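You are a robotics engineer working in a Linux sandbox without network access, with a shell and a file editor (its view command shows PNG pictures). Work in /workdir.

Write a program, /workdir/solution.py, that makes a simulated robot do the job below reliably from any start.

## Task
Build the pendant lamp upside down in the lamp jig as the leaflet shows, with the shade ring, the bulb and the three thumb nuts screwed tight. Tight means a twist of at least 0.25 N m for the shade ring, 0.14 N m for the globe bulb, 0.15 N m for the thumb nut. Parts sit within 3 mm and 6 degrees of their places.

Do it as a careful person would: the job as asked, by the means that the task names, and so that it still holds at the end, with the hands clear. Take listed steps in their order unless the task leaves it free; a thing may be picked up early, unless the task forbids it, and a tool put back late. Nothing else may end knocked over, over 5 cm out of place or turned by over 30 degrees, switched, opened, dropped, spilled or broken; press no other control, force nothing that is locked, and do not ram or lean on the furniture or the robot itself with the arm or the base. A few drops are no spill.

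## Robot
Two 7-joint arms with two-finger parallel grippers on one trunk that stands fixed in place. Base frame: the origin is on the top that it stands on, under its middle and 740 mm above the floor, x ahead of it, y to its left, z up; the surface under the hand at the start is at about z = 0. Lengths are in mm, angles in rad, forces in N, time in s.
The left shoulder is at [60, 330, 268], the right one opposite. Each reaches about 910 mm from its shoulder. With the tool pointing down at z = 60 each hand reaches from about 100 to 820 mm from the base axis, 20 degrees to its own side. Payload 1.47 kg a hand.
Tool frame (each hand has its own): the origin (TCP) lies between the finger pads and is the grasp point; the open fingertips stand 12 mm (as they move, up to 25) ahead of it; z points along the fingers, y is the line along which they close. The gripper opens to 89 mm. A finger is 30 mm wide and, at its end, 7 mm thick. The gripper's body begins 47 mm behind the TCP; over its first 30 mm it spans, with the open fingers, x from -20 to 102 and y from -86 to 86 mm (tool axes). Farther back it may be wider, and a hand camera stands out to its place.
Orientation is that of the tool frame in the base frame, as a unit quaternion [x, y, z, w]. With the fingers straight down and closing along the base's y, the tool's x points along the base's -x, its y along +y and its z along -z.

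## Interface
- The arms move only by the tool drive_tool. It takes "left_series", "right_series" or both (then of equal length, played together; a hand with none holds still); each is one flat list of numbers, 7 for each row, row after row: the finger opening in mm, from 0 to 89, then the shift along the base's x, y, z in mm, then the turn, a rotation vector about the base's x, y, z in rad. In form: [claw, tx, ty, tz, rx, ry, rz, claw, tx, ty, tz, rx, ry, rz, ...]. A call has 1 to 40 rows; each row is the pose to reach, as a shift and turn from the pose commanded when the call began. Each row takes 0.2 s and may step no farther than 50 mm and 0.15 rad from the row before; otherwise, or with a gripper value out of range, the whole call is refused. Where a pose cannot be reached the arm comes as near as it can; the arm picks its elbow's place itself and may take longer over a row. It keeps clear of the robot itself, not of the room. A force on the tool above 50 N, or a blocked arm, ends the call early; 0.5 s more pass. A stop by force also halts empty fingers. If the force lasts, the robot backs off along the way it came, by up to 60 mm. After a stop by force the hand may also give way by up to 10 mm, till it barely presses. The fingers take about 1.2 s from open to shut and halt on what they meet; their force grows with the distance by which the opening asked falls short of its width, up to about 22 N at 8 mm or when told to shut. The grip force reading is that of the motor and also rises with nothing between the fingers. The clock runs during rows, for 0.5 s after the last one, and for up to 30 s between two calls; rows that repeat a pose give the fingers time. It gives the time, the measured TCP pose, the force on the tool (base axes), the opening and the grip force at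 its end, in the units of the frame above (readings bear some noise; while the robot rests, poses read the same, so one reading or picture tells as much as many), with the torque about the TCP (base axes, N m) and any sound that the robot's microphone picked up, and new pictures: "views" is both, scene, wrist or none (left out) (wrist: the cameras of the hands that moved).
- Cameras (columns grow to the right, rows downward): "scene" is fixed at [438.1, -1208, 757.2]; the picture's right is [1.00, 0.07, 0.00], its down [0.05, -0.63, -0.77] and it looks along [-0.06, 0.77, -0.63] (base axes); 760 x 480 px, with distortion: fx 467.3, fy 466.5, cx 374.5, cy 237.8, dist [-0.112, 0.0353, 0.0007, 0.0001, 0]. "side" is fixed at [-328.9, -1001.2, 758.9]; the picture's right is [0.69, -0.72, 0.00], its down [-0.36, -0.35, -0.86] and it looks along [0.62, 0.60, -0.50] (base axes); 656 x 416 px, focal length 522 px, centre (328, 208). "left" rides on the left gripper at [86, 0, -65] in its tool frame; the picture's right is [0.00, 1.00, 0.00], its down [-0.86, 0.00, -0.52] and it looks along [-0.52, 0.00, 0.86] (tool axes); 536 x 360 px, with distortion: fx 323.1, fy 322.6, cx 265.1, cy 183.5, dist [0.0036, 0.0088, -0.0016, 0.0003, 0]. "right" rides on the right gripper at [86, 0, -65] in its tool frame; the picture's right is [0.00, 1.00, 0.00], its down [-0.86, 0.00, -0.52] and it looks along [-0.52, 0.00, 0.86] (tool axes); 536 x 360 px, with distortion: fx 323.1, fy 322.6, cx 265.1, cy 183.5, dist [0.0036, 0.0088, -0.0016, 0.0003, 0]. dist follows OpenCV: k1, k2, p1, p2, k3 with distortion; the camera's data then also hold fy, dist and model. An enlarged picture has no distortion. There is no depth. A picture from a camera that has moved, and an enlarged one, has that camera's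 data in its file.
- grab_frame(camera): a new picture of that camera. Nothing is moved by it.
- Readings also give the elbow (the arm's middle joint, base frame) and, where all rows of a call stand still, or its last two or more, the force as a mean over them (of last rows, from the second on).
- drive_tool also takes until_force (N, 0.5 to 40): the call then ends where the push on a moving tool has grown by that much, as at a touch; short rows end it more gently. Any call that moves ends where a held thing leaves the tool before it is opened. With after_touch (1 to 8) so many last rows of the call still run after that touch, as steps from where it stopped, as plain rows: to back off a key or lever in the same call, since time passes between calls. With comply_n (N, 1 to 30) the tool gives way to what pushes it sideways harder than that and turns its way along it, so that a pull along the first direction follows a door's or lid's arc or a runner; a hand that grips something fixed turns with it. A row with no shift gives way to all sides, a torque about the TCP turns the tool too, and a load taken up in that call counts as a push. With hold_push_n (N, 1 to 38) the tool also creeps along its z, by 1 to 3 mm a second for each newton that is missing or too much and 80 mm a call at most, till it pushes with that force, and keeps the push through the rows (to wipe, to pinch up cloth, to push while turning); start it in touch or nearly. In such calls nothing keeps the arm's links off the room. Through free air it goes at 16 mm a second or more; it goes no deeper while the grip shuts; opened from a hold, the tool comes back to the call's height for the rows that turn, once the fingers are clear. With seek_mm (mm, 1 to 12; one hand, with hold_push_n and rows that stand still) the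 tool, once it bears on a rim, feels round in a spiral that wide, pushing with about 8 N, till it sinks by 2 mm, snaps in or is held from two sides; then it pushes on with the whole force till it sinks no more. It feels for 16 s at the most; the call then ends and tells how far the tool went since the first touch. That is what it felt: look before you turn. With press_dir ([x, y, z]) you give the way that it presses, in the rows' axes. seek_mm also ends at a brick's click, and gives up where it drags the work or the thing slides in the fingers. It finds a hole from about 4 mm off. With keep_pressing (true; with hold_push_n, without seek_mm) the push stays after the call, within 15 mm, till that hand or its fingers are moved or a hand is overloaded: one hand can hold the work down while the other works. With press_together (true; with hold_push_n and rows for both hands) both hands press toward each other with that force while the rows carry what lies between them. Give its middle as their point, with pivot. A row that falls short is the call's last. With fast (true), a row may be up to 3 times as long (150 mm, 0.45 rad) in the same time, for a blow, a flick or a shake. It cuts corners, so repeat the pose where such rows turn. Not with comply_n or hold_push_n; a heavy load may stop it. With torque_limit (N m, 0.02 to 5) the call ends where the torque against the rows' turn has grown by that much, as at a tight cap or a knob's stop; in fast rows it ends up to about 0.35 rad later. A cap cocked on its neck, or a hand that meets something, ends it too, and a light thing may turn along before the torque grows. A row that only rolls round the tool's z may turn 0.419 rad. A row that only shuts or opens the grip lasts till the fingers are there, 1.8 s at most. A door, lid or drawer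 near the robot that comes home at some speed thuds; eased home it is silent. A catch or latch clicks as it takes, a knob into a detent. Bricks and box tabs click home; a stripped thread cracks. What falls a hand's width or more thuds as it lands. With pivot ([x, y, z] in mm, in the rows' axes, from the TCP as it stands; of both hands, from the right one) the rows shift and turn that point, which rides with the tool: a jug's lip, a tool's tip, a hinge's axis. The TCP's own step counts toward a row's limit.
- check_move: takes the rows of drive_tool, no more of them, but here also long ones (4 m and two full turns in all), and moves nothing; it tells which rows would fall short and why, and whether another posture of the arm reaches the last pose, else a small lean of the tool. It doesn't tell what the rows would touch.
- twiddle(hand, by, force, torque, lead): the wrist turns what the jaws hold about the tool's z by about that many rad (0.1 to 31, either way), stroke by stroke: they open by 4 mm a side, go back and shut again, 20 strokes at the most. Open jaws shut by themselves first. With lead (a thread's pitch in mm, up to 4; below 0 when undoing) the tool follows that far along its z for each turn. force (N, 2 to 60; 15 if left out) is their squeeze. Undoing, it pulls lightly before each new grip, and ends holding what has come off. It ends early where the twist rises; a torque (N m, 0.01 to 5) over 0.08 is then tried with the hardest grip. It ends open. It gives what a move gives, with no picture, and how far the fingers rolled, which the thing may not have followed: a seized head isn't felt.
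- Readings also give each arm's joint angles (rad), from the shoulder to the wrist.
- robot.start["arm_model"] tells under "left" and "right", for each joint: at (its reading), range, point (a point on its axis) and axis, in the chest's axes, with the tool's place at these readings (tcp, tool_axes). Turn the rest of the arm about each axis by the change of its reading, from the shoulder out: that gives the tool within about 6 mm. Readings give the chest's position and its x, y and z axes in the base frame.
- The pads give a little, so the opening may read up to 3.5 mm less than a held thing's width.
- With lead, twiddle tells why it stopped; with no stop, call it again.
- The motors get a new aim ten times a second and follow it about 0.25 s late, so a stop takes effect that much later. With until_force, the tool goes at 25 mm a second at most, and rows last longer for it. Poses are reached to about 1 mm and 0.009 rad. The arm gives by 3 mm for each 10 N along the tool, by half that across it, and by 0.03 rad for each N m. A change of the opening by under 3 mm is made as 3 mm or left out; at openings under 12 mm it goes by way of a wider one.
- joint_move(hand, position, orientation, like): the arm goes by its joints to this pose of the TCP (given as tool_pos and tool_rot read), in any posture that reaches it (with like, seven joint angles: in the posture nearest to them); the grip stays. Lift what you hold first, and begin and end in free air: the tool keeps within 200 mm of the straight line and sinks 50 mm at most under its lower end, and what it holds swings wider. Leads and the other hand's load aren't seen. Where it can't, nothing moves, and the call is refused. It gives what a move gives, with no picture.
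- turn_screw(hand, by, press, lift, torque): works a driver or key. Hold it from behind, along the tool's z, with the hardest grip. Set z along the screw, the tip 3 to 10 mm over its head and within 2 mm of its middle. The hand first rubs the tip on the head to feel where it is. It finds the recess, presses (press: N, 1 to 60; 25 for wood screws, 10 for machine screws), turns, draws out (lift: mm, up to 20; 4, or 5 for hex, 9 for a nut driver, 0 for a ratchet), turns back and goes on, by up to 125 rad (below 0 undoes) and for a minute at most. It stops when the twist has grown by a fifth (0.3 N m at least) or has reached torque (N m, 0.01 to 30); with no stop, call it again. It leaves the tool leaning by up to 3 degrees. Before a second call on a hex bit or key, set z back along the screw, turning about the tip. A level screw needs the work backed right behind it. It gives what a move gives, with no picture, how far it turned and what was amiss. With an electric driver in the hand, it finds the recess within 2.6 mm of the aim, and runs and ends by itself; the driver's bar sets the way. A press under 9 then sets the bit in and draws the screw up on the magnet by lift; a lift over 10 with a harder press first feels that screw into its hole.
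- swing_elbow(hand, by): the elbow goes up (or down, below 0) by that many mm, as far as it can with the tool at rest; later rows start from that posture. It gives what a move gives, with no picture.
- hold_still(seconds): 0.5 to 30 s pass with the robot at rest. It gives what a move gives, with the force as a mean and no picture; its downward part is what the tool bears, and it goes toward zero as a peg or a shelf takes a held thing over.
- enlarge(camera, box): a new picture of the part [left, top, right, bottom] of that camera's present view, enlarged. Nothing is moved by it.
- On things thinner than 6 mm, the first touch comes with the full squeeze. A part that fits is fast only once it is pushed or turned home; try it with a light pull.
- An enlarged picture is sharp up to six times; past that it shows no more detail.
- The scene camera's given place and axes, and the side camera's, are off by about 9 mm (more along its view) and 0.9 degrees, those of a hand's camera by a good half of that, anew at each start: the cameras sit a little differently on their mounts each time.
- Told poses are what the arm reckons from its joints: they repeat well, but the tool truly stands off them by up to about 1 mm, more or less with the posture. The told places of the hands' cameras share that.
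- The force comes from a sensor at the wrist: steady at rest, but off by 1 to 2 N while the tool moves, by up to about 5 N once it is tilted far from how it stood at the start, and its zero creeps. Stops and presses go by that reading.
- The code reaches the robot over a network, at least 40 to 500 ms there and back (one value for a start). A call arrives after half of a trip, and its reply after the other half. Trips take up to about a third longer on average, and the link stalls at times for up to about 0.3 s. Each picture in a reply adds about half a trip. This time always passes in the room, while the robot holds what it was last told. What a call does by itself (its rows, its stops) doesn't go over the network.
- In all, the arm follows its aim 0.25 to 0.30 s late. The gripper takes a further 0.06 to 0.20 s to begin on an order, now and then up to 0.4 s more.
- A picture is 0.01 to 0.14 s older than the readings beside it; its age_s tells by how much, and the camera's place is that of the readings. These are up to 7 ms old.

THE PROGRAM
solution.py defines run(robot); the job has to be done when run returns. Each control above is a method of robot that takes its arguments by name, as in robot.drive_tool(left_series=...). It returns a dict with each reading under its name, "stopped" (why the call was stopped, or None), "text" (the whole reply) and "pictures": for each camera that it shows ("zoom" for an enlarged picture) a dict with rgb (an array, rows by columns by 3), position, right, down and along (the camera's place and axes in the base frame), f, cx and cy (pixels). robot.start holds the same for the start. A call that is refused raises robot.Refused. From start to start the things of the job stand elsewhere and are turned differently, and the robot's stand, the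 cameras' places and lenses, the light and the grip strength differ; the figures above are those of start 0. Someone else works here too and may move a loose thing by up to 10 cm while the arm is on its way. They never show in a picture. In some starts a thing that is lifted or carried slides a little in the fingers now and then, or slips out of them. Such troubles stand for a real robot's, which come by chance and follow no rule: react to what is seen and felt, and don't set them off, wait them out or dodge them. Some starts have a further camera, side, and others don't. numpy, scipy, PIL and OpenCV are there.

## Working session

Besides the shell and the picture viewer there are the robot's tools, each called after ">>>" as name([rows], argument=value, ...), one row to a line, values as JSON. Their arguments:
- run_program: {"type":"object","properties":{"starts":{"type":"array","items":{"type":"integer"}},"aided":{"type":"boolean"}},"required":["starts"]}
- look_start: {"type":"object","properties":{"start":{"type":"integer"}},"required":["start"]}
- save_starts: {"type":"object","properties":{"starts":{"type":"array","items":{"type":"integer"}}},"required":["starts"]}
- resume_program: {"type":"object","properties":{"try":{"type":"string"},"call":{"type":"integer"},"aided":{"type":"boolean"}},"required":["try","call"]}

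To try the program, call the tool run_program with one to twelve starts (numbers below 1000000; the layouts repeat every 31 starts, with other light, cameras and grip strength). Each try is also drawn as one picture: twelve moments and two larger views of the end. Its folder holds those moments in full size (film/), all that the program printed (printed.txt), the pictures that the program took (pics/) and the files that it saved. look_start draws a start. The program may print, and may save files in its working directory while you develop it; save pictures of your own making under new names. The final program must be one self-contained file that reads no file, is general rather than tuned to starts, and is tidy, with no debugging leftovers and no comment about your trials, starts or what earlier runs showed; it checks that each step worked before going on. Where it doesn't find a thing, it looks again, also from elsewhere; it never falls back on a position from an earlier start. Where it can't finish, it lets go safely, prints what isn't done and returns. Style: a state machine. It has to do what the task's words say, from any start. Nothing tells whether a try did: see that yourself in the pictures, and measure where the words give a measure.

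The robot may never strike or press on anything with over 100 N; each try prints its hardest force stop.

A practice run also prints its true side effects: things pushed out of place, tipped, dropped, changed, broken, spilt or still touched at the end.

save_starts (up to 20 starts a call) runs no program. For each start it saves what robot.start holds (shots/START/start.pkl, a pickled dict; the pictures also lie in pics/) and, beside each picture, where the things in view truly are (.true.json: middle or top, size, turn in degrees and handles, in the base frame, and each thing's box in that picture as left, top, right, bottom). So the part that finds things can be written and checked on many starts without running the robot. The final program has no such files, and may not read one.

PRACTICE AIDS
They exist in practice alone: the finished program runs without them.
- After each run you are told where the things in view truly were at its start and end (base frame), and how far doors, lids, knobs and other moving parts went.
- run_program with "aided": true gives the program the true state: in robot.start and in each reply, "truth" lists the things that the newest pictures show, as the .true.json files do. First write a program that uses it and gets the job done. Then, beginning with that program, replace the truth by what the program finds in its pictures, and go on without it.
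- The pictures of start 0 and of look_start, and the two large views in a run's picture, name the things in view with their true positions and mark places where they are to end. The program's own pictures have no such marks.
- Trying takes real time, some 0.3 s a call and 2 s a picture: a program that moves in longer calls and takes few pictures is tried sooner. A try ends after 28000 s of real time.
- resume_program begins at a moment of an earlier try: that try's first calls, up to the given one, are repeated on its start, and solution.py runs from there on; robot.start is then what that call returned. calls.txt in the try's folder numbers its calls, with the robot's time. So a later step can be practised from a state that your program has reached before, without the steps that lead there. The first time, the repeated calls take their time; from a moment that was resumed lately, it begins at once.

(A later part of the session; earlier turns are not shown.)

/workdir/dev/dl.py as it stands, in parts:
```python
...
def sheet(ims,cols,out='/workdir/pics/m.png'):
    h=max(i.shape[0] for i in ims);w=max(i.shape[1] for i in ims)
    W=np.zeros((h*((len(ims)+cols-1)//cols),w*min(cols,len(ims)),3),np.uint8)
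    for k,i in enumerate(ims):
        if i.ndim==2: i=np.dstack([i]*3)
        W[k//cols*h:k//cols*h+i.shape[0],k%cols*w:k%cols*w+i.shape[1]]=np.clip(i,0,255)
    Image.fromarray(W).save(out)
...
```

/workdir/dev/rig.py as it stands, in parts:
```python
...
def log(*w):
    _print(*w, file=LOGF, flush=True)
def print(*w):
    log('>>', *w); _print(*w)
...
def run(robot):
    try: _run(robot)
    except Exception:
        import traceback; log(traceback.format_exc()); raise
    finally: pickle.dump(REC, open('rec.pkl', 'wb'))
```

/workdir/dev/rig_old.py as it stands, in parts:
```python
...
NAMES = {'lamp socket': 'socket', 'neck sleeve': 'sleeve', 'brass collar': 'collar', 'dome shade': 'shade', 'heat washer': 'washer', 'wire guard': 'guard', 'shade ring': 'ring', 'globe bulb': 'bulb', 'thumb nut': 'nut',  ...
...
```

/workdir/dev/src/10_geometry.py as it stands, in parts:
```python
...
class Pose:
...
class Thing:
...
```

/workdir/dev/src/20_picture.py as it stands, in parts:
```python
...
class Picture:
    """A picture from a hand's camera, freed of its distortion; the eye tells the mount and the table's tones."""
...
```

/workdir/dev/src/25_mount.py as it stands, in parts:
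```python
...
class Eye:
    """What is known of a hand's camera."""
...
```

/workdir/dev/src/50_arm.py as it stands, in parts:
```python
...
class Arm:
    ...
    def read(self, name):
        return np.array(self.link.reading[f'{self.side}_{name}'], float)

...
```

```bash
cd /workdir; grep -n "" runs/029_start2/log.txt | sed -n '24,150p' | cut -c1-210
```

```text
24:   have [('leaflet', 713, -154), ('shade', 540, 258), ('guard', 508, -580), ('block', 483, -310), ('jig', 405, -130), ('bulb', 386, -399), ('sleeve', 313, -227), ('collar', 162, 18), ('ring', 514, -29), ('so
25:PLAN t=50.1 real=324 
26:APPROACH t=50.1 real=331 left socket spot=None
27:  #38 77.1 drive l p[360.2,59.8,329.4] F[-0.4,0.3,0.3] M[-0.06,-0.05,-0.01] g56.2 
28:  #39 79.4 joint l p[452.4,-210.9,139.2] F[-0.1,0.6,-0.1] M[-0.06,-0.03,-0.05] g56.2 
29:   sight@40 40 [(0.36, 311), (0.14, 265), (0.23, 307)] moved [  5.7   0.3 -11.6] socket [ 560.2 -185.7   12.1] tilt 59.0 ERR [  5.2   0.9 -12.7] yawerr 33 truetilt 0 
30:   tab socket [ 560.2 -185.7   12.1] tilt 59.0 ERR [  5.2   0.9 -12.7] yawerr 33 truetilt 0
31:PLAN t=79.4 real=437 
32:APPROACH t=79.4 real=441 left socket spot=None
33:  #41 88.4 joint l p[458.5,-185.4,140.6] F[0.3,0.4,0.1] M[-0.06,0.04,-0.03] g56.2 
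34:   sight@42 40 [(0.26, 329), (0.27, 312), (0.17, 339)] moved [-4.1  0.7 14.4] socket [ 513.  -192.4    1.9] tilt 0.0 ERR [1.  1.6 1.9] yawerr 22 truetilt 0 
35:   tab socket [ 513.  -192.4    1.9] tilt 0.0 ERR [1.  1.6 1.9] yawerr 22 truetilt 0
36:PLAN t=88.4 real=483 
37:APPROACH t=88.4 real=487 left socket spot=None
38:  #43 95.3 drive l p[458.2,-184.6,154.9] F[0.5,-0.2,0.0] M[0.03,0.07,0.0] g56.2 
39:  #44 97.8 joint l p[512.2,-131.2,156.2] F[0.2,-0.3,-0.6] M[-0.04,0.03,-0.02] g56.2 
40:  #45 98.7 drive l p[512.4,-132.0,142.5] F[0.2,0.4,-0.2] M[-0.06,0.02,-0.01] g56.2 
41:   sight@46 40 [(0.28, 331), (0.3, 206), (0.16, 277)] moved [ 0.1  1.2 -1. ] socket [ 513.1 -191.3    1. ] tilt 0.0 ERR [1.1 2.7 1. ] yawerr 22 truetilt 0 
42:   tab socket [ 513.1 -191.3    1. ] tilt 0.0 ERR [1.1 2.7 1. ] yawerr 38 truetilt 0
43:GRIP t=98.7 real=535 
44:  #47 101.0 drive l p[511.0,-136.9,133.2] F[0.2,0.1,-0.1] M[-0.02,0.02,-0.02] g56.2 
45:  #48 104.3 driveF l p[512.9,-169.8,97.5] F[0.2,0.0,-0.4] M[-0.04,0.03,-0.01] g56.2 
46:  #49 106.1 driveF l p[513.6,-183.0,80.8] F[0.4,-0.1,-0.1] M[0.0,0.04,-0.03] g56.2 
47:  #50 107.8 drive l p[513.6,-183.1,80.8] F[0.5,-0.2,0.0] M[-0.02,0.03,-0.04] g37.4 
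48:  #51 109.6 drive l p[512.9,-183.3,120.4] F[0.4,-0.2,-1.6] M[0.01,0.05,-0.04] g37.4 
49:ALIGN t=109.6 real=584 
50:  #52 111.3 joint l p[404.7,-122.2,179.0] F[0.2,0.3,-1.8] M[-0.05,0.02,-0.02] g37.4 
51:   fit0@53 (0.4, 203) 0.5 moved [-1.1  1.7 -3. ] socket [ 404.5 -132.8   96.2] tilt 3.1 ERR [0.7 2.  1.1] yawerr 1 truetilt 0 
52:   fit1@53 (0.69, 76) 0.69 moved [0.2 0.6 0.4] jig [ 405.1 -129.7   -0.1] tilt 0.0  
53:  #54 113.3 drive l p[401.9,-124.2,152.9] F[0.7,0.1,-1.7] M[0.0,0.08,-0.03] g37.4 
54:   fit2@55 (0.55, 207) 0.54 moved [ 0.4 -0.3 -0.3] socket [ 405.8 -129.    69.4] tilt 0.3 ERR [1.  2.8 1.4] yawerr 1 truetilt 3 
55:   fit3@55 (0.58, 190) 0.58 moved [0.4 1.6 0.9] jig [ 405.6 -128.2    0.8] tilt 0.0  
56:INSERT t=113.3 real=614 
57:  #56 114.9 drive l p[400.9,-123.3,133.1] F[-0.3,-0.1,-1.6] M[0.0,-0.01,0.03] g37.4 
58:  #57 115.8 drive l p[401.3,-123.8,133.7] F[0.2,0.2,-2.0] M[-0.07,0.0,-0.02] g37.4 
59:  #58 116.6 drive l p[401.7,-123.4,133.2] F[0.2,-0.4,-1.6] M[0.03,0.03,0.02] g37.4 
60:  #59 119.8 driveF l p[401.6,-123.5,116.4] F[0.7,-1.6,-0.6] M[-0.09,0.07,-0.03] g37.4 
61:  #60 123.4 driveF l p[401.0,-123.3,100.0] F[0.4,-0.5,0.6] M[-0.07,0.08,-0.03] g37.4 stopped in row 13 (left hand): TOUCH
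62:  #61 124.7 driveF l p[401.2,-123.1,100.0] F[-0.3,-0.2,0.4] M[-0.04,0.05,-0.03] g37.4 stopped in row 3 (left hand): TOUCH
63:   fit4@62 (0.49, 136) 0.49 moved [ 0.8 -1.2 -0.6] socket [ 405.7 -128.9   16. ] tilt 0.6 ERR [-0.   1.7  0. ] yawerr 2 truetilt 2 
64:   fit5@62 (0.47, 95) 0.42 moved [ 0.2 -1.6 -1.4] jig [ 405.8 -129.8   -0.6] tilt 0.0  
65:  #63 126.4 drive l p[401.9,-122.1,100.5] F[0.4,-0.1,0.2] M[0.02,0.06,-0.01] g47.9 
66:  #64 127.8 drive l p[371.0,-81.2,162.1] F[0.8,0.3,0.0] M[-0.05,0.07,-0.06] g47.9 
67:   height socket 16.8
68:CHECK t=127.8 real=703 
69:  #65 130.2 joint l p[406.7,-129.5,208.5] F[0.0,-0.1,0.2] M[0.0,0.01,0.01] g47.9 
70:   fit6@66 (0.67, 100) 0.67 moved [0.  0.6 0.8] jig [ 405.8 -129.2    0.2] tilt 0.0  
71:   fit7@66 (0.55, 336) 0.55 moved [0.8 0.7 2. ] socket [ 406.5 -128.2   18. ] tilt 0.1 ERR [0.5 2.  3. ] yawerr 1 truetilt 0 
72:   height socket 17.9
73:PLAN t=130.2 real=715 
74:APPROACH t=130.2 real=719 left sleeve spot=None
75:  #67 136.4 drive l p[405.7,-129.8,208.2] F[0.1,0.1,-0.2] M[-0.01,0.01,0.01] g72.0 
76:  #68 137.6 joint l p[313.0,-227.4,110.7] F[-0.6,-0.1,0.5] M[0.0,-0.08,0.02] g72.0 
77:   sight@69 40 [(0.48, 355)] moved [ 2.9 -0.   3.2] sleeve [ 315.4 -227.2    0.9] tilt 0.0 ERR [ 1.4 -0.2  0.9] truetilt 0 
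78:GRIP t=137.6 real=747 
79:  #70 138.7 drive l p[315.3,-227.3,104.1] F[0.0,0.0,0.2] M[0.0,0.0,0.0] g72.0 
80:  #71 142.0 driveF l p[315.0,-226.9,55.9] F[0.1,0.3,0.0] M[-0.05,0.01,0.01] g72.0 
81:  #72 143.8 driveF l p[314.9,-227.1,33.2] F[0.0,-0.2,0.0] M[0.02,0.01,0.01] g72.0 
82:  #73 146.0 drive l p[315.0,-227.5,34.7] F[0.2,-0.1,2.5] M[0.04,0.05,0.02] g53.3 
83:  #74 147.8 drive l p[315.1,-226.9,73.9] F[0.0,-0.2,-0.7] M[0.02,-0.01,0.0] g53.3 
84:ALIGN t=147.8 real=789 
85:  #75 149.0 drive l p[315.5,-227.3,104.0] F[0.0,0.0,-1.0] M[0.0,0.0,0.01] g53.3 
86:  #76 150.1 joint l p[406.4,-128.6,209.4] F[0.3,0.2,-0.6] M[-0.02,0.05,-0.01] g53.3 
87:   fit8@77 (0.59, 238) 0.59 moved [-0.  -0.7 -0.9] sleeve [ 406.4 -128.8  174.8] tilt 0.1 ERR [ 0.4  0.2 -0.2] truetilt 0 
88:   fit9@77 (0.57, 313) 0.57 moved [-0.9  0.1  0.9] socket [ 405.6 -127.8   18.9] tilt 0.0 ERR [-0.4  2.2  3.9] yawerr 1 truetilt 0 
89:  #78 151.7 drive l p[405.8,-127.5,179.8] F[-0.2,0.3,-0.6] M[-0.03,-0.03,0.01] g53.3 
90:   fit10@79 (0.58, 241) 0.58 moved [-0.  0.  0.] sleeve [ 405.7 -127.7  145.2] tilt 0.1 ERR [ 0.8 -0.7  0.2] truetilt 0 
91:   fit11@79 (0.56, 468) 0.55 moved [ 0.3 -0.5 -1.1] socket [ 405.9 -128.3   17.8] tilt 0.0 ERR [-0.1  1.7  2.8] yawerr 1 truetilt 0 
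92:INSERT t=151.7 real=815 
93:  #80 153.5 drive l p[405.7,-127.4,157.8] F[0.2,0.3,-0.7] M[-0.06,0.02,0.0] g53.3 
94:  #81 154.3 drive l p[406.0,-128.6,159.0] F[0.2,0.3,-0.8] M[-0.05,0.02,0.01] g53.3 
95:  #82 155.2 drive l p[406.0,-128.5,158.7] F[0.1,0.3,-0.8] M[-0.04,0.01,0.01] g53.3 
96:  #83 158.4 driveF l p[405.8,-128.4,140.4] F[0.4,-0.8,-0.6] M[0.0,0.05,0.01] g52.9 
97:  #84 161.7 driveF l p[405.9,-128.1,122.4] F[0.1,-0.5,-0.9] M[0.02,-0.01,0.01] g52.9 
98:  #85 164.9 driveF l p[405.7,-127.6,104.1] F[0.2,-0.7,-0.6] M[0.01,0.03,0.01] g52.9 
99:  #86 168.2 driveF l p[405.4,-128.3,86.6] F[0.1,-0.5,-0.2] M[-0.04,0.0,0.0] g52.9 
100:  #87 169.0 driveF l p[406.5,-128.5,85.9] F[-1.1,0.0,1.3] M[0.0,0.04,0.01] g52.9 
101:   fit12@88 (0.49, 210) 0.49 moved [-0.   0.4  0.3] sleeve [ 406.4 -128.5   51.6] tilt 0.6 ERR [0.4 0.6 0.6] truetilt 1 
102:   fit13@88 (0.51, 43) 0.53 moved [ 0.   0.4 -1.8] socket [ 405.9 -127.9   16. ] tilt 0.0 ERR [0.9 1.1 1. ] yawerr 1 truetilt 0 
103:  #89 170.7 drive l p[406.9,-127.5,85.4] F[0.0,0.3,0.3] M[-0.05,0.0,0.02] g64.4 
104:  #90 172.1 drive l p[406.1,-127.4,164.8] F[0.0,0.3,0.2] M[-0.06,0.0,0.01] g64.4 
105:   height sleeve 35.7
106:CHECK t=172.1 real=931 
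107:   fit14@91 (0.46, 213) 0.45 moved [0.1 1.  1.4] socket [ 406.  -126.8   17.4] tilt 0.0 ERR [1.  2.2 2.4] yawerr 1 truetilt 0 
108:   fit15@91 (0.47, 252) 0.46 moved [0.  1.1 0.9] sleeve [ 406.4 -127.4   52.5] tilt 0.6 ERR [0.4 1.4 1.4] truetilt 0 
109:   height sleeve 35.0
110:PLAN t=172.1 real=933 
111:APPROACH t=172.1 real=936 left collar spot=None
112:  #92 177.4 drive l p[406.2,-126.9,165.2] F[0.2,0.2,0.5] M[-0.04,0.03,0.0] g76.3 
113:  #93 179.5 joint l p[161.3,18.9,100.0] F[-0.1,0.2,-0.2] M[-0.02,-0.01,0.02] g76.3 
114:   sight@94 40 [(0.64, 340)] moved [1.6 1.4 1.1] collar [163.2  19.9  -0.4] tilt 0.0 ERR [ 0.2 -0.1 -0.4] truetilt 0 
115:GRIP t=179.5 real=965 
116:  #95 180.6 drive l p[163.7,19.2,92.7] F[0.3,0.1,-0.3] M[-0.02,0.04,0.0] g76.3 
117:  #96 183.8 driveF l p[163.4,20.5,44.6] F[0.1,0.3,0.1] M[-0.06,0.03,0.0] g76.3 
118:  #97 185.7 driveF l p[162.8,20.0,21.4] F[0.3,0.0,0.3] M[0.0,0.04,0.01] g76.3 
119:  #98 187.9 drive l p[163.0,19.9,21.8] F[0.2,0.0,0.8] M[0.0,0.04,0.01] g57.6 
120:  #99 189.7 drive l p[162.6,19.2,62.0] F[0.4,0.3,-0.8] M[-0.05,0.07,-0.01] g57.6 
121:ALIGN t=189.7 real=1007 
122:  #100 192.0 joint l p[406.0,-126.3,196.0] F[-0.1,-0.2,-0.7] M[0.03,-0.03,-0.01] g57.6 
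123:   fit16@101 (0.56, 302) 0.56 moved [-0.  -0.   0.5] collar [ 406.1 -126.3  174.3] tilt 0.1 ERR [ 0.1  0.8 -0.7] truetilt 0 
124:   fit17@101 (0.51, 188) 0.51 moved [1.2 0.3 1.4] socket [ 407.1 -126.5   18.8] tilt 0.0 ERR [2.1 2.5 3.8] yawerr 1 truetilt 0 
125:  #102 193.6 drive l p[406.7,-127.5,168.2] F[0.1,0.0,-0.5] M[0.0,0.01,0.0] g56.5 
126:   fit18@103 (0.57, 283) 0.56 moved [ 0.   0.  -0.3] collar [ 406.9 -127.4  146.2] tilt 0.3 ERR [0.8 0.6 0.2] truetilt 0 
127:   fit19@103 (0.43, 267) 0.41 moved [0.2 0.2 0.2] socket [ 407.4 -126.3   19. ] tilt 0.0 ERR [2.4 2.7 4. ] yawerr 1 truetilt 0 
128:INSERT t=193.6 real=1035 
129:  #104 195.3 drive l p[407.4,-126.4,147.0] F[0.2,0.0,-0.4] M[0.0,0.03,0.01] g56.5 
130:  #105 197.9 driveF l p[408.0,-126.8,136.9] F[0.0,-1.1,0.2] M[-0.05,0.02,0.01] g56.5 stopped in row 10 (left hand): TOUCH
131:  #106 199.4 driveF l p[408.0,-126.8,136.8] F[-0.3,-0.4,0.6] M[-0.04,-0.01,0.01] g56.5 stopped in row 4 (left hand): TOUCH
132:   fit20@107 (0.59, 277) 0.58 moved [ 0.3  0.3 -0.1] collar [ 407.5 -127.3  114.8] tilt 6.7 ERR [-0.   0.2 -0.3] truetilt 7 
133:   fit21@107 (0.5, 159) 0.5 moved [ 0.4 -0.1 -0.7] socket [ 407.7 -126.4   18.4] tilt 0.0 ERR [2.7 2.6 3.4] yawerr 1 truetilt 0 
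134:  #108 200.7 drive l p[407.5,-126.5,141.2] F[0.2,-0.1,-0.7] M[0.0,0.04,0.0] g56.5 
135:  #109 201.6 drive l p[407.4,-128.1,142.5] F[-0.2,-0.1,-0.7] M[0.0,-0.01,0.01] g56.5 
136:  #110 202.4 drive l p[407.4,-128.0,142.1] F[0.1,-0.1,-0.5] M[-0.01,0.03,0.0] g56.5 
137:  #111 204.2 driveF l p[407.5,-128.1,139.0] F[-0.1,0.0,0.5] M[0.01,0.02,0.0] g56.5 stopped in row 6 (left hand): TOUCH
138:  #112 205.6 driveF l p[407.5,-128.2,138.9] F[0.2,0.2,0.4] M[-0.03,0.08,0.01] g56.5 stopped in row 3 (left hand): TOUCH
139:   fit22@113 (0.57, 277) 0.57 moved [ 0. -0.  0.] collar [ 408.7 -126.8  117. ] tilt 0.3 ERR [-0.3  0.2 -0. ] truetilt 0 
140:   fit23@113 (0.46, 126) 0.46 moved [-1.5 -2.  -2.8] socket [ 406.3 -128.3   15.6] tilt 0.0 ERR [1.3 0.7 0.6] yawerr 1 truetilt 0 
141:  #114 206.9 drive l p[404.5,-129.4,142.6] F[0.4,0.0,-0.7] M[-0.02,0.06,0.01] g56.5 
142:  #115 207.8 drive l p[403.3,-129.5,143.4] F[0.3,0.0,-0.4] M[-0.02,0.05,0.0] g56.5 
143:  #116 208.7 drive l p[403.3,-129.5,143.0] F[0.3,0.1,-0.6] M[-0.03,0.04,0.0] g56.5 
144:  #117 211.9 driveF l p[403.9,-130.1,124.3] F[0.0,0.3,-0.4] M[-0.07,0.02,0.0] g56.5 
145:  #118 215.1 driveF l p[404.3,-129.9,106.8] F[-0.1,0.0,-0.4] M[-0.02,-0.03,0.01] g56.5 
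146:  #119 216.4 driveF l p[404.3,-130.2,104.9] F[-0.4,-0.1,3.0] M[-0.11,-0.09,0.01] g56.5 
147:   fit24@120 (0.6, 212) 0.6 moved [0.1 0.2 0.2] collar [ 405.6 -128.5   83.2] tilt 0.3 ERR [0.7 0.5 0.2] truetilt 0 
148:   fit25@120 (0.35, 116) 0.31 moved [0.8 1.4 1.5] socket [ 407.  -127.    17.1] tilt 0.0 ERR [2.  2.  2.1] yawerr 1 truetilt 0 
149:  #121 218.1 drive l p[404.3,-129.4,103.1] F[0.1,0.3,0.1] M[-0.06,0.01,0.0] g67.7 
150:  #122 219.6 drive l p[397.2,-136.4,181.8] F[-0.1,0.0,0.2] M[-0.01,0.02,0.01] g67.7 
```

```bash
cd /workdir; cat > dev/lg.sh <<'E'
#!/bin/bash
# lg.sh run from to [pattern-to-drop]: compact view of a log
grep -n "" runs/$1/log.txt | sed -n "$2,$3p" | grep -v "${4:-XXXX}" | sed 's/ M\[[^]]*\]//; s/  */ /g; s/\[ /[/g; s/ \]/]/g; s/stopped in row [0-9]* ([a-z]* hand): //; s/truetilt/tt/; s/ real=[0-9]*//; s/\.0\([],]\)/\1/g' | cut -c1-${W:-190}
E
chmod +x dev/lg.sh; for s in 0 2 9 10 17; do grep "real=" runs/029_start$s/log.txt | tail -1; done; dev/lg.sh 029_start2 150 340 " drive "
```

```text
FINISH t=957.3 real=4454 
SET_ASIDE t=403.1 real=2308 
SET_ASIDE t=501.6 real=2705 
SET_ASIDE t=623.5 real=3077 
SET_ASIDE t=391.7 real=2036 
151: height collar 66.1
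152:CHECK t=219.6 
153: #123 220.7 joint l p[405.4,-128.8,184.6] F[0.1,0.4,0.2] g67.7 
154: fit26@124 (0.5, 178) 0.5 moved [-0. 0.1 1.7] socket [407. -126.9 18.8] tilt 0.0 ERR [2. 2.1 3.8] yawerr 1 tt 0 
155: fit27@124 (0.57, 218) 0.57 moved [-0.2 -0.1 0.2] collar [405.5 -128.7 83.3] tilt 0.6 ERR [0.4 0.4 0.3] tt 0 
156: height collar 64.6
157:PLAN t=220.7 
158:APPROACH t=220.7 left washer spot=[380. 119.5 0.]
160: #126 226.3 joint l p[386,-6.9,127.3] F[0.1,-0.1,0.4] g73.4 
162: sight@128 40 [(0.54, 325)] moved [0.1 0.5 3.2] washer [386.2 -6.5 15.] tilt 0.0 ERR [0.2 -0.5 -0.] tt 0 
163:GRIP t=227.2 
165: #130 231.5 driveF l p[386.1,-6.3,56.1] F[0.4,0.2,0.1] g73.4 
166: #131 233.3 driveF l p[386.2,-6.6,35.6] F[-0.2,0,-0.1] g73.4 
169:SET_ASIDE t=236.8 
170: #134 238.5 joint l p[379.7,120.2,76.4] F[-0.1,-0.1,-0.2] g56.2 
171: fit28@135 (0.55, 303) 0.55 moved [-0.5 0.1 -0.5] washer [379.3 120.1 54.1] tilt 0.2 ERR [-0.7 0.1 -0.9] tt 0 
173: #137 243.1 driveF l p[379.9,119.3,38] F[0.2,0,-0.1] g56.2 
174: #138 246.5 driveF l p[380.4,119.7,22.5] F[-0.2,0.3,0.8] g56.2 TOUCH
175: #139 247.7 driveF l p[380.4,119.7,22.5] F[-0.2,0.2,0.9] g56.2 TOUCH
178: sight@142 60 [(0.53, 326)] moved [1.4 -0.3 -0.] washer [381.4 119.3 -0.] tilt 0.0 ERR [0.4 0.3 -0.] tt 0 
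179:PLAN t=250.6 
180:APPROACH t=250.6 left ring spot=[480. 79.5 0.]
182: #144 257.4 joint l p[513.7,-29.1,103.4] F[0,0.1,0.3] g74.2 
183: sight@145 40 [(0.52, 338)] moved [1.8 0.2 2.2] ring [515.8 -28.4 1.6] tilt 0.0 ERR [0.8 0.6 1.6] tt 0 
184:GRIP t=257.4 
186: #147 261.7 driveF l p[515.4,-28.4,46.9] F[0.3,-0.1,0.4] g74.2 
187: #148 263.5 driveF l p[515.6,-29,24.7] F[0.2,0.3,0] g74.2 
190:SET_ASIDE t=267.6 
191: #151 270.2 joint l p[479.5,79.2,78.3] F[-0.1,0.6,-0.3] g54.4 
192: fit29@152 (0.5, 298) 0.5 moved [0.1 0. -1.2] ring [479.6 79.1 53.8] tilt 0.2 ERR [-0.4 -0.9 0.8] tt 0 
194: #154 274.7 driveF l p[480.3,79.2,39.6] F[0.1,0.3,0] g54.4 
195: #155 278.0 driveF l p[480.5,79.5,25.2] F[-0.2,0,0.3] g54.4 TOUCH
196: #156 279.3 driveF l p[480.1,78.7,25] F[-0.4,0.5,0.5] g54.4 TOUCH
199: sight@159 60 [(0.51, 338)] moved [0.1 -1.3 2.] ring [480.1 78.2 2.] tilt 0.0 ERR [0.1 -0.8 2.] tt 0 
200:PLAN t=282.4 
201:APPROACH t=282.4 left shade spot=None
203: #161 290.8 joint l p[421.7,158.2,127.5] F[-0.1,0.2,-0.4] g43.6 
204: sight@162 40 [(0.64, 254)] moved [0.6 0.6 0.6] shade [540.4 258.7 -0.4] tilt 0.0 ERR [0.4 0.7 -0.4] yawerr -0 tt 0 
205:GRIP t=290.8 
207: #164 296.0 driveF l p[452.7,185.2,84.1] F[-0.1,-0.2,0] g43.6 
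208: #165 297.9 driveF l p[464.2,193.8,69.1] F[0.1,-0.2,-0.2] g43.6 
211:ALIGN t=301.5 
212: #168 304.2 joint l p[311.2,-101.5,243.8] F[0.5,-0.1,-3.1] g15.8 
213: fit30@169 (0.54, 89) 0.5 moved [0.4 -4.4 -0.9] shade [412.8 -127.2 180.3] tilt 3.7 ERR [0.8 0.6 -0.8] yawerr 2 tt 4 
215: fit31@171 (0.53, 89) 0.54 moved [0.1 -0.7 -0.1] shade [405.5 -128.5 145.4] tilt 0.1 ERR [0.6 0.4 -0.6] yawerr 3 tt 0 
216:INSERT t=306.4 
219: #174 311.9 driveF l p[309.3,-102.5,186.7] F[0.1,-0.4,-2.6] g15.8 
220: #175 315.1 driveF l p[308.9,-102.3,178.6] F[0.9,-1.9,-2.7] g15.8 
221: #176 318.4 driveF l p[309.2,-102.4,170.5] F[-0.1,-2,-2.6] g15.8 
222: #177 320.4 driveF l p[309.3,-102,166.5] F[-0.1,-2.3,-2] g15.8 
223: fit32@178 (0.55, 90) 0.55 moved [-0.5 -0.8 0.2] shade [406.7 -126.9 96.4] tilt 0.1 ERR [0.6 0. -0.6] yawerr 3 tt 0 
226: height shade 77.7
227:CHECK t=323.9 
228: #181 326.0 joint l p[406.1,-127.3,280.2] F[0.2,0.3,-0.3] g43.6 
229: fit33@182 (0.52, 174) 0.51 moved [0.1 -3.7 1.2] socket [407.2 -130.6 19.9] tilt 0.0 ERR [1.2 -1.6 4.9] yawerr 1 tt 0 
230: fit34@182 (0.63, 221) 0.63 moved [-0.3 -2.4 -1.8] shade [406.4 -129.3 94.6] tilt 0.2 ERR [0.4 -0.2 -0.4] yawerr 0 tt 0 
231: height shade 74.7
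232:PLAN t=326.0 
233:APPROACH t=326.0 left washer spot=None
235: #184 330.6 joint l p[380.9,119.6,175.3] F[-0.2,-0.2,-0.2] g73.4 
237: sight@186 40 [(0.53, 326)] moved [0.2 -0. 0.2] washer [381.6 119.2 0.2] tilt 0.0 ERR [0.6 0.2 0.2] tt 0 
238:GRIP t=331.7 
240: #188 336.2 driveF l p[382,119.6,42.3] F[0.3,0.3,-0.1] g73.4 
241: #189 338.1 driveF l p[381.4,119.2,20.8] F[0.1,0,0] g73.4 
244:ALIGN t=341.6 
246: #193 345.6 joint l p[407.3,-130.7,228.6] F[0,0,-0.1] g55.4 
248: fit35@195 (0.54, 294) 0.54 moved [0.4 1.3 -1.6] washer [407. -128.9 175.6] tilt 0.3 ERR [1. 1.1 -1.4] tt 0 
249: fit36@195 (0.41, 178) 0.41 moved [-2.2 -1.2 0.5] socket [404.9 -131.8 20.4] tilt 0.0 ERR [-1.1 -2.8 5.4] yawerr 1 tt 0 
251: fit37@197 (0.57, 294) 0.56 moved [0. -0.1 0.1] washer [405.6 -132.6 148.3] tilt 0.2 ERR [1.6 0.4 0.3] tt 0 
252: fit38@197 (0.32, 268) 0.32 moved [0.7 0.9 -2.5] socket [405.6 -131. 17.9] tilt 0.0 ERR [-0.4 -2. 2.9] yawerr 1 tt 0 
253:INSERT t=348.4 
257: #201 355.1 driveF l p[404.9,-131.8,133.2] F[0.3,-0.6,0] g55.4 TOUCH
258: #202 356.6 driveF l p[404.7,-132.2,133] F[-0.1,-0.2,0.4] g55.4 TOUCH
259: fit39@203 (0.37, 238) 0.57 moved [-1.4 -3.9 -0.2] washer [405.3 -130.9 111.1] tilt 26.0 ERR [0. 0.2 -0.1] tt 27 
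260: fit40@203 (0.43, 164) 0.41 moved [-0.4 -0.8 -0.6] socket [405.2 -131.8 17.4] tilt 0.0 ERR [-0.8 -2.8 2.4] yawerr 1 tt 0 
264: #207 362.3 driveF l p[409.1,-123.9,137] F[0.4,-0.3,0.1] g55.4 TOUCH
265: #208 363.6 driveF l p[409.2,-123.8,137] F[0.3,0,0.3] g55.4 TOUCH
266: fit41@209 (0.54, 269) 0.54 moved [-0.3 -0.1 0.1] washer [406.6 -131.6 116.7] tilt 1.7 ERR [0.5 0.3 -0.3] tt 3 
267: fit42@209 (0.45, 169) 0.44 moved [0.8 1.3 1.] socket [406. -130.5 18.4] tilt 0.0 ERR [0. -1.5 3.4] yawerr 1 tt 0 
271: #213 369.5 driveF l p[408.6,-121.2,129.9] F[1.8,-0.7,-0.5] g55.1 TOUCH
272: #214 370.7 driveF l p[408.5,-121.4,130.2] F[2.3,0.5,0.1] g55.1 TOUCH
273: fit43@215 (0.48, 262) 0.51 moved [0.3 -0.1 -0.4] washer [406. -129.1 109.6] tilt 4.7 ERR [1. 0.7 -0.4] tt 17 
274: fit44@215 (0.47, 165) 0.47 moved [-0.3 -0.1 0.6] socket [405.7 -130.6 19.] tilt 0.0 ERR [-0.3 -1.6 4.] yawerr 1 tt 0 
278: #219 375.4 driveF l p[408.9,-119.4,133.3] F[0.2,-0.2,0.2] g55.1 TOUCH
279: #220 376.9 driveF l p[409.4,-119.8,132.2] F[0.3,-1.1,-0.3] g55.1 TOUCH
280: #221 378.7 driveF l p[409.2,-119.4,127.6] F[0.3,0,0.4] g55.1 TOUCH
281: #222 380.1 driveF l p[409.3,-119.5,127.5] F[0.4,0.2,0.6] g55.1 TOUCH
282: fit45@223 (0.6, 254) 0.59 moved [-0.3 -0.5 1.4] washer [406.3 -128.8 108.8] tilt 3.8 ERR [1.2 0.1 0.8] tt 12 
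283: fit46@223 (0.46, 165) 0.47 moved [0.3 0.1 2.2] socket [406. -130.5 21.2] tilt 0.0 ERR [0. -1.5 6.2] yawerr -0 tt 0 
287: #227 384.8 driveF l p[409.1,-120.6,129] F[0.1,2.8,-0.3] g55.1 TOUCH
288: #228 385.9 driveF l p[409.1,-120.5,128.8] F[0.9,2.2,-0.8] g55.1 TOUCH
289: fit47@229 (0.56, 219) 0.56 moved [0.2 0. 0.5] washer [406. -130.8 111.2] tilt 0.8 ERR [1. 0.2 0.2] tt 10 
290: fit48@229 (0.5, 165) 0.51 moved [-0.3 -1.8 -0.6] socket [405.7 -132.2 20.6] tilt 0.0 ERR [0.7 -1.2 5.6] yawerr -0 tt 0 
294: #233 390.6 driveF l p[408.3,-120.7,132.4] F[0,-0.7,-0.3] g55.1 TOUCH
295: fit49@234 (0.52, 250) 0.53 moved [-0. -0. -0.1] washer [405.3 -131.1 114.8] tilt 1.5 ERR [1.3 0.9 0.8] tt 12 
296: fit50@234 (0.54, 209) 0.52 moved [-0.2 0.8 0.8] socket [405.5 -131.4 21.4] tilt 0.0 ERR [0.5 -1.4 6.4] yawerr -0 tt 0 
300: #238 395.1 driveF l p[409.6,-121.5,135.5] F[0.2,-0.7,-0.2] g55.1 TOUCH
301: fit51@239 (0.52, 251) 0.52 moved [-0. -0. -0.1] washer [406.4 -132.4 118.1] tilt 0.2 ERR [1.4 0.6 1.1] tt 10 
302: fit52@239 (0.47, 200) 0.45 moved [-0.6 -0.3 0.2] socket [405. -131.7 21.6] tilt 0.0 ERR [-0. -1.7 6.6] yawerr -0 tt 0 
303:>> INSERT: the washer does not go on
304:RECOVER t=395.1 
306:ALIGN t=397.0 
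307:>> ALIGN: the left hand finds no way
308:RECOVER t=397.0 
310:ALIGN t=398.5 
311:>> ALIGN: the left hand finds no way
312:RECOVER t=398.5 
314:SET_ASIDE t=400.0 
315:>> SET_ASIDE: the left hand finds no way
316:RECOVER t=400.0 
318:SET_ASIDE t=401.6 
319:>> SET_ASIDE: the left hand finds no way
320:RECOVER t=401.6 
322:SET_ASIDE t=403.1 
323:>> SET_ASIDE: the left hand finds no way
324:FINISH t=403.1 
325:SET_ASIDE t=403.1 
326: #245 406.4 driveF l p[432.5,-50,263] F[0.5,-0.2,-0.7] g55.1 
327: #246 409.6 driveF l p[432.6,-49.4,227] F[0.5,-0.4,-0.6] g55.1 
328: #247 412.7 driveF l p[432.1,-49.5,191.5] F[0.4,-0.7,0] g55.1 
329: #248 415.9 driveF l p[432.7,-49.3,155.9] F[0.7,-0.2,0.3] g55.1 
330: #249 417.4 driveF l p[434.1,-48.8,151.5] F[0.8,-0.1,0.3] g55.1 TOUCH
331: #250 418.6 driveF l p[434.1,-48.4,150.9] F[1.3,0.3,1.2] g55.1 TOUCH
334: #253 424.4 joint l p[460,349,369.5] F[0.2,0,-0.3] g69.1 
335:>> Not done: washer, ring, bulb, guard, nut, nut, nut.
```

```bash
cd /workdir; cat dev/dl.py; dev/lg.sh 029_start0 25 100 " drive "; ls runs/029_start0/pics | head -5
```

```text
import pickle,time,json,glob,sys,os
from PIL import Image
for _f in sorted(glob.glob('/workdir/dev/src/*.py')): exec(compile(open(_f).read(),_f,'exec'))
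np.set_printoptions(precision=2,suppress=True,linewidth=200)
def mount_of(c): return Pose(NOMINAL_MOUNT.p+c[:3],turn(c[3:6])@NOMINAL_MOUNT.R)
CAL=pickle.load(open('/workdir/dev/cal007.pkl','rb'))
def loadpic(png,mount=None):
    d=json.load(open(png[:-4]+'.json')); d['rgb']=np.array(Image.open(png).convert('RGB'))
    if mount is None: return Picture(d)
    told=Picture(d).camera
    return Picture(d,(told*NOMINAL_MOUNT.inverse()).p,mount,88.8)
def ortho(pic,c,half,cell):
    g=np.arange(-half,half+1e-6,cell); P=np.stack(np.broadcast_arrays(c[0]-g[:,None],c[1]-g[None,:],c[2]),-1)
    return sample(pic.rgb,pic.project(P))
def sheet(ims,cols,out='/workdir/pics/m.png'):
    h=max(i.shape[0] for i in ims);w=max(i.shape[1] for i in ims)
    W=np.zeros((h*((len(ims)+cols-1)//cols),w*min(cols,len(ims)),3),np.uint8)
    for k,i in enumerate(ims):
        if i.ndim==2: i=np.dstack([i]*3)
        W[k//cols*h:k//cols*h+i.shape[0],k%cols*w:k%cols*w+i.shape[1]]=np.clip(i,0,255)
    Image.fromarray(W).save(out)
def truth(s):
    th={}
    for f in glob.glob(f'/workdir/shots/{s}/pics/*.true.json'):
        for t in json.load(open(f))['things']: th[t['name'],tuple(t['centre'])]=t
    return list(th.values())
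def saved(run):
    S=pickle.load(open(glob.glob(f'/workdir/runs/{run}*/saved.pkl')[0],'rb')); out={}
    for n in S:
        p=Picture.__new__(Picture); p.__dict__.update(S[n]); p.camera=Pose(*S[n]['camera']); p.tool=S[n]['tool'] and Pose(*S[n]['tool']); out[n]=p; p.fingers=[Thing('fingers',p.tool,Shape(*finger_solids(p.opening)))] if p.tool else []; p.__dict__.pop('tones',None)
    return out
def overlay(pic,pts,k=2,box=None,col=(0,255,0),im=None):
    if im is None: im=cv2.resize(pic.rgb,None,fx=k,fy=k,interpolation=cv2.INTER_CUBIC)
    for u,v in (pic.project(pts)+0.5)*k-0.5:
        if 0<=u<im.shape[1] and 0<=v<im.shape[0]: cv2.circle(im,(int(round(u)),int(round(v))),1 if k>2 else 0,col,-1)
    return im
def show(pic,things,others=(),k=3,gain=1.3,crop=True,pad=12):
    im=cv2.resize(np.clip(pic.rgb*float(gain),0,255).astype(np.uint8),None,fx=k,fy=k,interpolation=cv2.INTER_CUBIC); al=[]
    for t in things:
        e,_=t.shape.edges(t.pose.inverse()(pic.camera.p)); e=t.pose(e); e=e[pic.sees(e,[*things,*others])]; al.append(e); overlay(pic,e,k,im=im)
    al=np.vstack(al)
    if crop and len(al):
        uv=pic.project(al); a=np.maximum(uv.min(0)-pad,0).astype(int); b=(uv.max(0)+pad).astype(int); im=im[a[1]*k:b[1]*k,a[0]*k:b[0]*k]
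    return im[::-1,::-1]
SURV=[0,1,2,3,4,7,9,10,12,13,15,16]
def survey(s):
    raw=pickle.load(open(glob.glob(f'/workdir/runs/*_start{s}/survey.pkl')[0],'rb')); out=[]
    for h in('right','left'):
        e=Eye(); P=[Picture(d,p,g,e) for a,d,p,g in raw if a==h]; e.calibrate(P); out+=P
    return out
def DEBUG(*a): pass
_r=open('/workdir/dev/rig_old.py').read(); exec(_r[_r.index('NAMES ='):_r.index('def setup')])
def true_things(s): return [true_thing(t) for t in truth(s) if t['name'] in NAMES]
25:PLAN t=48.2 
26:APPROACH t=48.2 right socket spot=None
27: #38 76.7 joint l p[460,349.3,370.3] F[-0.2,0.2,0.2] g88.8 
29: #40 81.6 joint r p[434.4,-444.6,140.4] F[0.3,-0.1,-0.1] g55.9 
30: sight@41 40 [(0.36, 316), (0.33, 205), (0.26, 338)] moved [5.9 -4.2 -4.9] socket [357.5 -387.2 18.2] tilt 56.8 ERR [6. -3.8 -4.8] yawerr -56 tt 0 
31: tab socket [357.5 -387.2 18.2] tilt 56.8 ERR [6. -3.8 -4.8] yawerr -56 tt 0
32:PLAN t=81.6 
33:APPROACH t=81.6 right socket spot=None
34: #42 94.2 joint r p[426.7,-433.8,145.3] F[0.2,-0.1,-0.5] g55.9 
35: sight@43 40 [(0.45, 221), (0.13, 325), (0.15, 367)] moved [-7.1 3.8 6.7] socket [386. -407. 2.1] tilt 0.0 ERR [-1. -0. 2.1] yawerr -41 tt 0 
36: tab socket [386. -407. 2.1] tilt 0.0 ERR [-1. -0. 2.1] yawerr -41 tt 0
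37:PLAN t=94.2 
38:APPROACH t=94.2 right socket spot=None
40: #45 106.8 joint r p[424.8,-359.5,156.5] F[0.2,-0.8,-0.5] g55.9 
42: sight@47 40 [(0.27, 324), (0.2, 204), (0.13, 314)] moved [2.3 1.9 -0.7] socket [388.3 -405.2 1.4] tilt 0.0 ERR [1.3 1.8 1.4] yawerr -41 tt 0 
43: tab socket [388.3 -405.2 1.4] tilt 0.0 ERR [1.3 1.8 1.4] yawerr 83 tt 0
44:GRIP t=107.7 
46: #49 113.2 driveF r p[402.3,-387.9,98.1] F[0.3,-0.9,-0.3] g55.9 
47: #50 115.0 driveF r p[392.7,-399.7,81.2] F[0,-1.2,-0.2] g55.9 
50:ALIGN t=118.4 
51: #53 120.3 joint r p[404.3,-121.8,178.7] F[0.2,-1.1,-1.4] g38.1 
52: fit0@54 (0.42, 218) 0.42 moved [-0.2 -1.3 -0.5] socket [406.3 -131.1 98.3] tilt 1.0 ERR [-0.1 0.8 1.3] yawerr 76 tt 0 
53: fit1@54 (0.71, 78) 0.7 moved [-0.3 -0.2 1.7] jig [405. -129.4 0.6] tilt 0.0 
55: fit2@56 (0.42, 224) 0.43 moved [-0.2 0.4 0.2] socket [405.1 -129.1 70.6] tilt 0.3 ERR [-0.2 0.9 0.6] yawerr 77 tt 1 
56: fit3@56 (0.7, 190) 0.7 moved [0. -0. -0.] jig [405.1 -129.4 0.5] tilt 0.0 
57:INSERT t=121.7 
61: #60 126.6 driveF r p[402.8,-121.7,126.4] F[-0.5,-0.7,0] g38.1 TOUCH
62: #61 127.8 driveF r p[402.8,-121.6,126.4] F[-0.4,-0.7,0.1] g38.1 TOUCH
63: fit4@62 (0.48, 224) 0.48 moved [0.1 -0.3 -0.2] socket [404.3 -128.3 45.9] tilt 0.9 ERR [-0.3 1. 0.9] yawerr 77 tt 1 
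64: fit5@62 (0.58, 123) 0.58 moved [0. -0.3 -0.1] jig [405.1 -129.8 0.5] tilt 0.0 
68: #66 132.3 driveF r p[404.2,-121.7,126.2] F[-0.2,-1,0] g38.1 TOUCH
69: #67 133.6 driveF r p[404.2,-121.6,126.2] F[-0.2,-0.9,0.1] g38.1 TOUCH
70: fit6@68 (0.46, 224) 0.46 moved [0. 0. 0.] socket [406.6 -129.5 45.8] tilt 0.3 ERR [-0.6 0.6 0.8] yawerr 77 tt 0 
71: fit7@68 (0.59, 125) 0.6 moved [-0. -0.1 -0.1] jig [405.1 -129.9 0.4] tilt 0.0 
75: #72 138.1 driveF r p[401.9,-122.7,126.3] F[-0.2,-1.1,0.2] g38.1 TOUCH
76: #73 139.3 driveF r p[401.8,-122.7,126.3] F[0.1,-1.1,0.4] g38.1 TOUCH
77: fit8@74 (0.47, 226) 0.47 moved [-0.1 0.1 0.1] socket [404.2 -130.9 45.9] tilt 0.6 ERR [-0.1 0.5 0.9] yawerr 78 tt 1 
78: fit9@74 (0.6, 127) 0.6 moved [-0.2 -0.1 0.1] jig [404.9 -129.9 0.5] tilt 0.0 
82: #78 143.9 driveF r p[404.1,-120.6,126.4] F[0.1,-0.9,0] g38.1 TOUCH
83: #79 145.2 driveF r p[403.4,-120.8,126.5] F[-0.4,-0.7,0.8] g38.1 TOUCH
84: fit10@80 (0.45, 221) 0.45 moved [-0.1 0.1 0.1] socket [405.6 -128.5 46.1] tilt 0.3 ERR [-0.6 0.7 1.1] yawerr 77 tt 1 
85: fit11@80 (0.6, 122) 0.59 moved [0.1 0.2 0.3] jig [405.1 -129.7 0.8] tilt 0.0 
89: #84 149.8 driveF r p[403.2,-122.9,126.3] F[-0.1,-0.7,0.2] g38.1 TOUCH
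90: #85 151.1 driveF r p[403.2,-123,126.3] F[-0.3,-1.1,0.3] g38.1 TOUCH
91: fit12@86 (0.47, 223) 0.47 moved [0.1 0.2 0.1] socket [405.1 -129.8 46.] tilt 0.4 ERR [0.2 0.8 1.] yawerr 81 tt 1 
92: fit13@86 (0.59, 125) 0.59 moved [0.3 -0. -0.3] jig [405.3 -129.7 0.5] tilt 0.0 
95: #89 154.9 driveF r p[403.1,-121.4,126.3] F[-0.3,-1,0.4] g38.1 TOUCH
96: #90 156.1 driveF r p[403.1,-121.4,126.3] F[-0.4,-1.2,0.4] g38.1 TOUCH
97: fit14@91 (0.46, 222) 0.47 moved [0.1 -0.2 -0.1] socket [404.4 -128.6 46.] tilt 0.5 ERR [-0.4 1. 1.] yawerr 81 tt 1 
98: fit15@91 (0.6, 128) 0.6 moved [-0.2 -0.4 -0.] jig [405.1 -130.1 0.5] tilt 0.0 
100: #93 158.9 driveF r p[404.2,-123,126.2] F[-0.1,-1.4,0.5] g38.1 TOUCH
000_left.json
000_left.png
000_right.json
000_right.png
000_scene.json
```

```bash
cd /workdir; cat >> dev/dl.py <<'E'
class Rec:
    """Pictures of a logged run."""
    def __init__(s,run):
        s.dir=glob.glob(f'/workdir/runs/{run}')[0]; s.r=pickle.load(open(s.dir+'/rec.pkl','rb')); s.eyes={}
        for h,(m,t) in s.r['eyes'].items(): e=s.eyes[h]=Eye(); e.mount=Pose(*m); e.table=t
        s.files=sorted(glob.glob(s.dir+'/pics/*.png'))
    def pic(s,n):
        side,d,p,gap,tr=s.r['pics'][n]; f=f'{s.dir}/pics/{n:03d}_{side}.png'
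        P=Picture(dict(d,rgb=np.array(Image.open(f).convert('RGB'))),p,gap,s.eyes[side]); P.n=n; P.truth=tr; return P
    def fit(s,k):
        f=s.r['fits'][k]; return f,Thing(f['kind'],Pose(*f['end'])),[s.pic(n) for n in f['pics']],[Thing(a,Pose(*b)) for a,b in f['others']]
def tru(pic,kind): return [x for x in pic.truth if NAMES.get(x['name'])==kind]
E
cat > /tmp/v.py <<'E'
exec(open('/workdir/dev/dl.py').read())
R=Rec('029_start0'); print(R.files[:12]); ims=[]
for n in (41,43,47,54,56,62):
    p=R.pic(n); ims.append(p.rgb[::-1,::-1]); print(n,tru(p,'socket'))
sheet(ims,3)
E
python3 /tmp/v.py; grep -A14 "def true_thing" dev/rig_old.py
```

```text
['/workdir/runs/029_start0/pics/000_left.png', '/workdir/runs/029_start0/pics/000_right.png', '/workdir/runs/029_start0/pics/000_scene.png', '/workdir/runs/029_start0/pics/000_side.png', '/workdir/runs/029_start0/pics/003_right.png', '/workdir/runs/029_start0/pics/006_right.png', '/workdir/runs/029_start0/pics/008_right.png', '/workdir/runs/029_start0/pics/011_right.png', '/workdir/runs/029_start0/pics/014_left.png', '/workdir/runs/029_start0/pics/017_left.png', '/workdir/runs/029_start0/pics/019_left.png', '/workdir/runs/029_start0/pics/022_left.png']
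def true_thing(t):
    k = NAMES[t['name']]; c = np.array(t['centre']); yaw = np.radians(t['yaw'])
    if k == 'leaflet':
        return Thing(k, upright(c * (1, 1, 0) - 96.5 * heading(yaw + np.pi / 2), yaw + np.pi / 2))
    if k in ('shade', 'guard'):
        yaw += np.pi / 2; c = c - heading(yaw) * (10 if k == 'guard' else 0); c[2] = t['size'][2] / 2 if c[2] < 50 else c[2]
    if t['tilt'] > 20:
        Rm = turn(Z * (yaw + np.pi)) @ turn(Y * np.radians(t['tilt']))
        return Thing(k, Pose(c - Rm[:, 2] * t['size'][2] / 2, Rm))
    return Thing(k, upright(c - Z * t['size'][2] / 2, yaw))
def setup(robot, truth=None):
    link = Link(robot); bench = Bench()
    if 'arm_model' not in link.reading: link.reading['arm_model'] = ARM_MODEL
    L, R = Arm(link, 'left', bench), Arm(link, 'right', bench); L.other, R.other = R, L
    bench.things = [true_thing(t) for t in (truth or robot.start['truth'])]Traceback (most recent call last):
  File "/tmp/v.py", line 4, in <module>
    p=R.pic(n); ims.append(p.rgb[::-1,::-1]); print(n,tru(p,'socket'))
  File "<string>", line 62, in pic
    fp = builtins.open(filename, "rb")
FileNotFoundError: [Errno 2] No such file or directory: '/workdir/runs/029_start0/pics/041_right.png'
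```

View /workdir/pics/m.png

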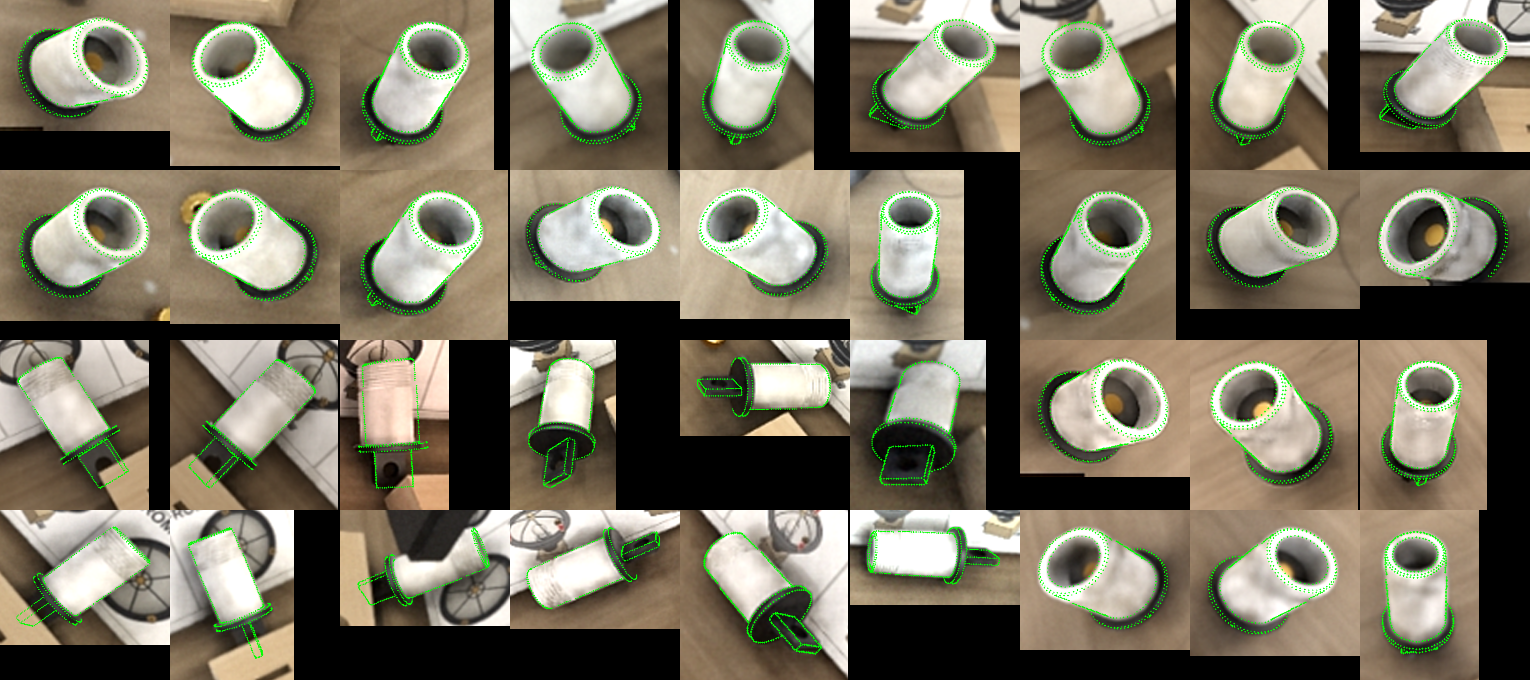

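```bash
cd /workdir; ls runs/029_start0/pics/*.png | wc -l; ls runs/029_start0/pics/ | grep png | tr '\n' ' ' | cut -c1-1500; echo; python3 -c "
import pickle; r=pickle.load(open('runs/029_start0/rec.pkl','rb')); print(len(r['pics']), list(r['pics'])[:60])"; sed -n 36,50p runs/029_start0/calls.txt | cut -c1-150; ls runs/029_start0; du -sh runs/029_start0
```

```text
138
000_left.png 000_right.png 000_scene.png 000_side.png 003_right.png 006_right.png 008_right.png 011_right.png 014_left.png 017_left.png 019_left.png 022_left.png 025_right.png 028_right.png 030_right.png 033_right.png 038_left.png 040_left.png 043_left.png 045_left.png 050_right.png 053_right.png 058_right.png 067_right.png 069_right.png 076_right.png 083_right.png 090_right.png 096_right.png 103_right.png 109_right.png 112_right.png 115_right.png 117_right.png 124_right.png 128_right.png 135_right.png 142_right.png 148_right.png 155_right.png 160_right.png 163_right.png 166_right.png 172_right.png 179_right.png 185_right.png 192_right.png 196_right.png 202_right.png 209_right.png 212_right.png 220_right.png 225_right.png 227_right.png 229_right.png 231_right.png 235_right.png 244_right.png 246_right.png 252_right.png 259_right.png 265_right.png 271_right.png 278_right.png 284_right.png 290_right.png 293_right.png 295_right.png 302_right.png 307_right.png 312_right.png 324_right.png 328_right.png 332_right.png 340_right.png 342_right.png 348_right.png 356_right.png 360_right.png 364_right.png 372_right.png 374_right.png 384_right.png 387_right.png 392_left.png 399_left.png 401_left.png 406_left.png 411_left.png 415_left.png 422_left.png 430_left.png 435_left.png 444_left.png 452_left.png 455_left.png 465_left.png 472_left.png 477_left.png 487_left.png 494_left.png 497_left.png 505_left.png 507_left.png 515_left.png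 519_left.png 523_left.png 533_left.png 535_left.png 542_left.

134 [3, 5, 7, 9, 12, 14, 16, 18, 21, 23, 25, 27, 31, 33, 35, 37, 41, 43, 47, 54, 56, 62, 68, 74, 80, 86, 91, 94, 97, 99, 105, 109, 115, 121, 127, 133, 138, 141, 143, 149, 155, 161, 167, 171, 177, 183, 186, 193, 197, 199, 201, 203, 206, 214, 216, 222, 228, 234, 240, 246]
36 48.2 s joint_move
37 48.3 s grab_frame
38 76.7 s joint_move
39 78.3 s drive_tool
40 81.6 s joint_move
41 81.7 s grab_frame
42 94.2 s joint_move
43 94.3 s grab_frame
44 103.6 s drive_tool
45 106.8 s joint_move
46 107.7 s drive_tool
47 107.7 s grab_frame
48 110.0 s drive_tool
49 113.2 s drive_tool
50 115.0 s drive_tool
calls.txt
film
film.png
log.txt
pics
printed.txt
rec.pkl
solution.py
45M	runs/029_start0
```

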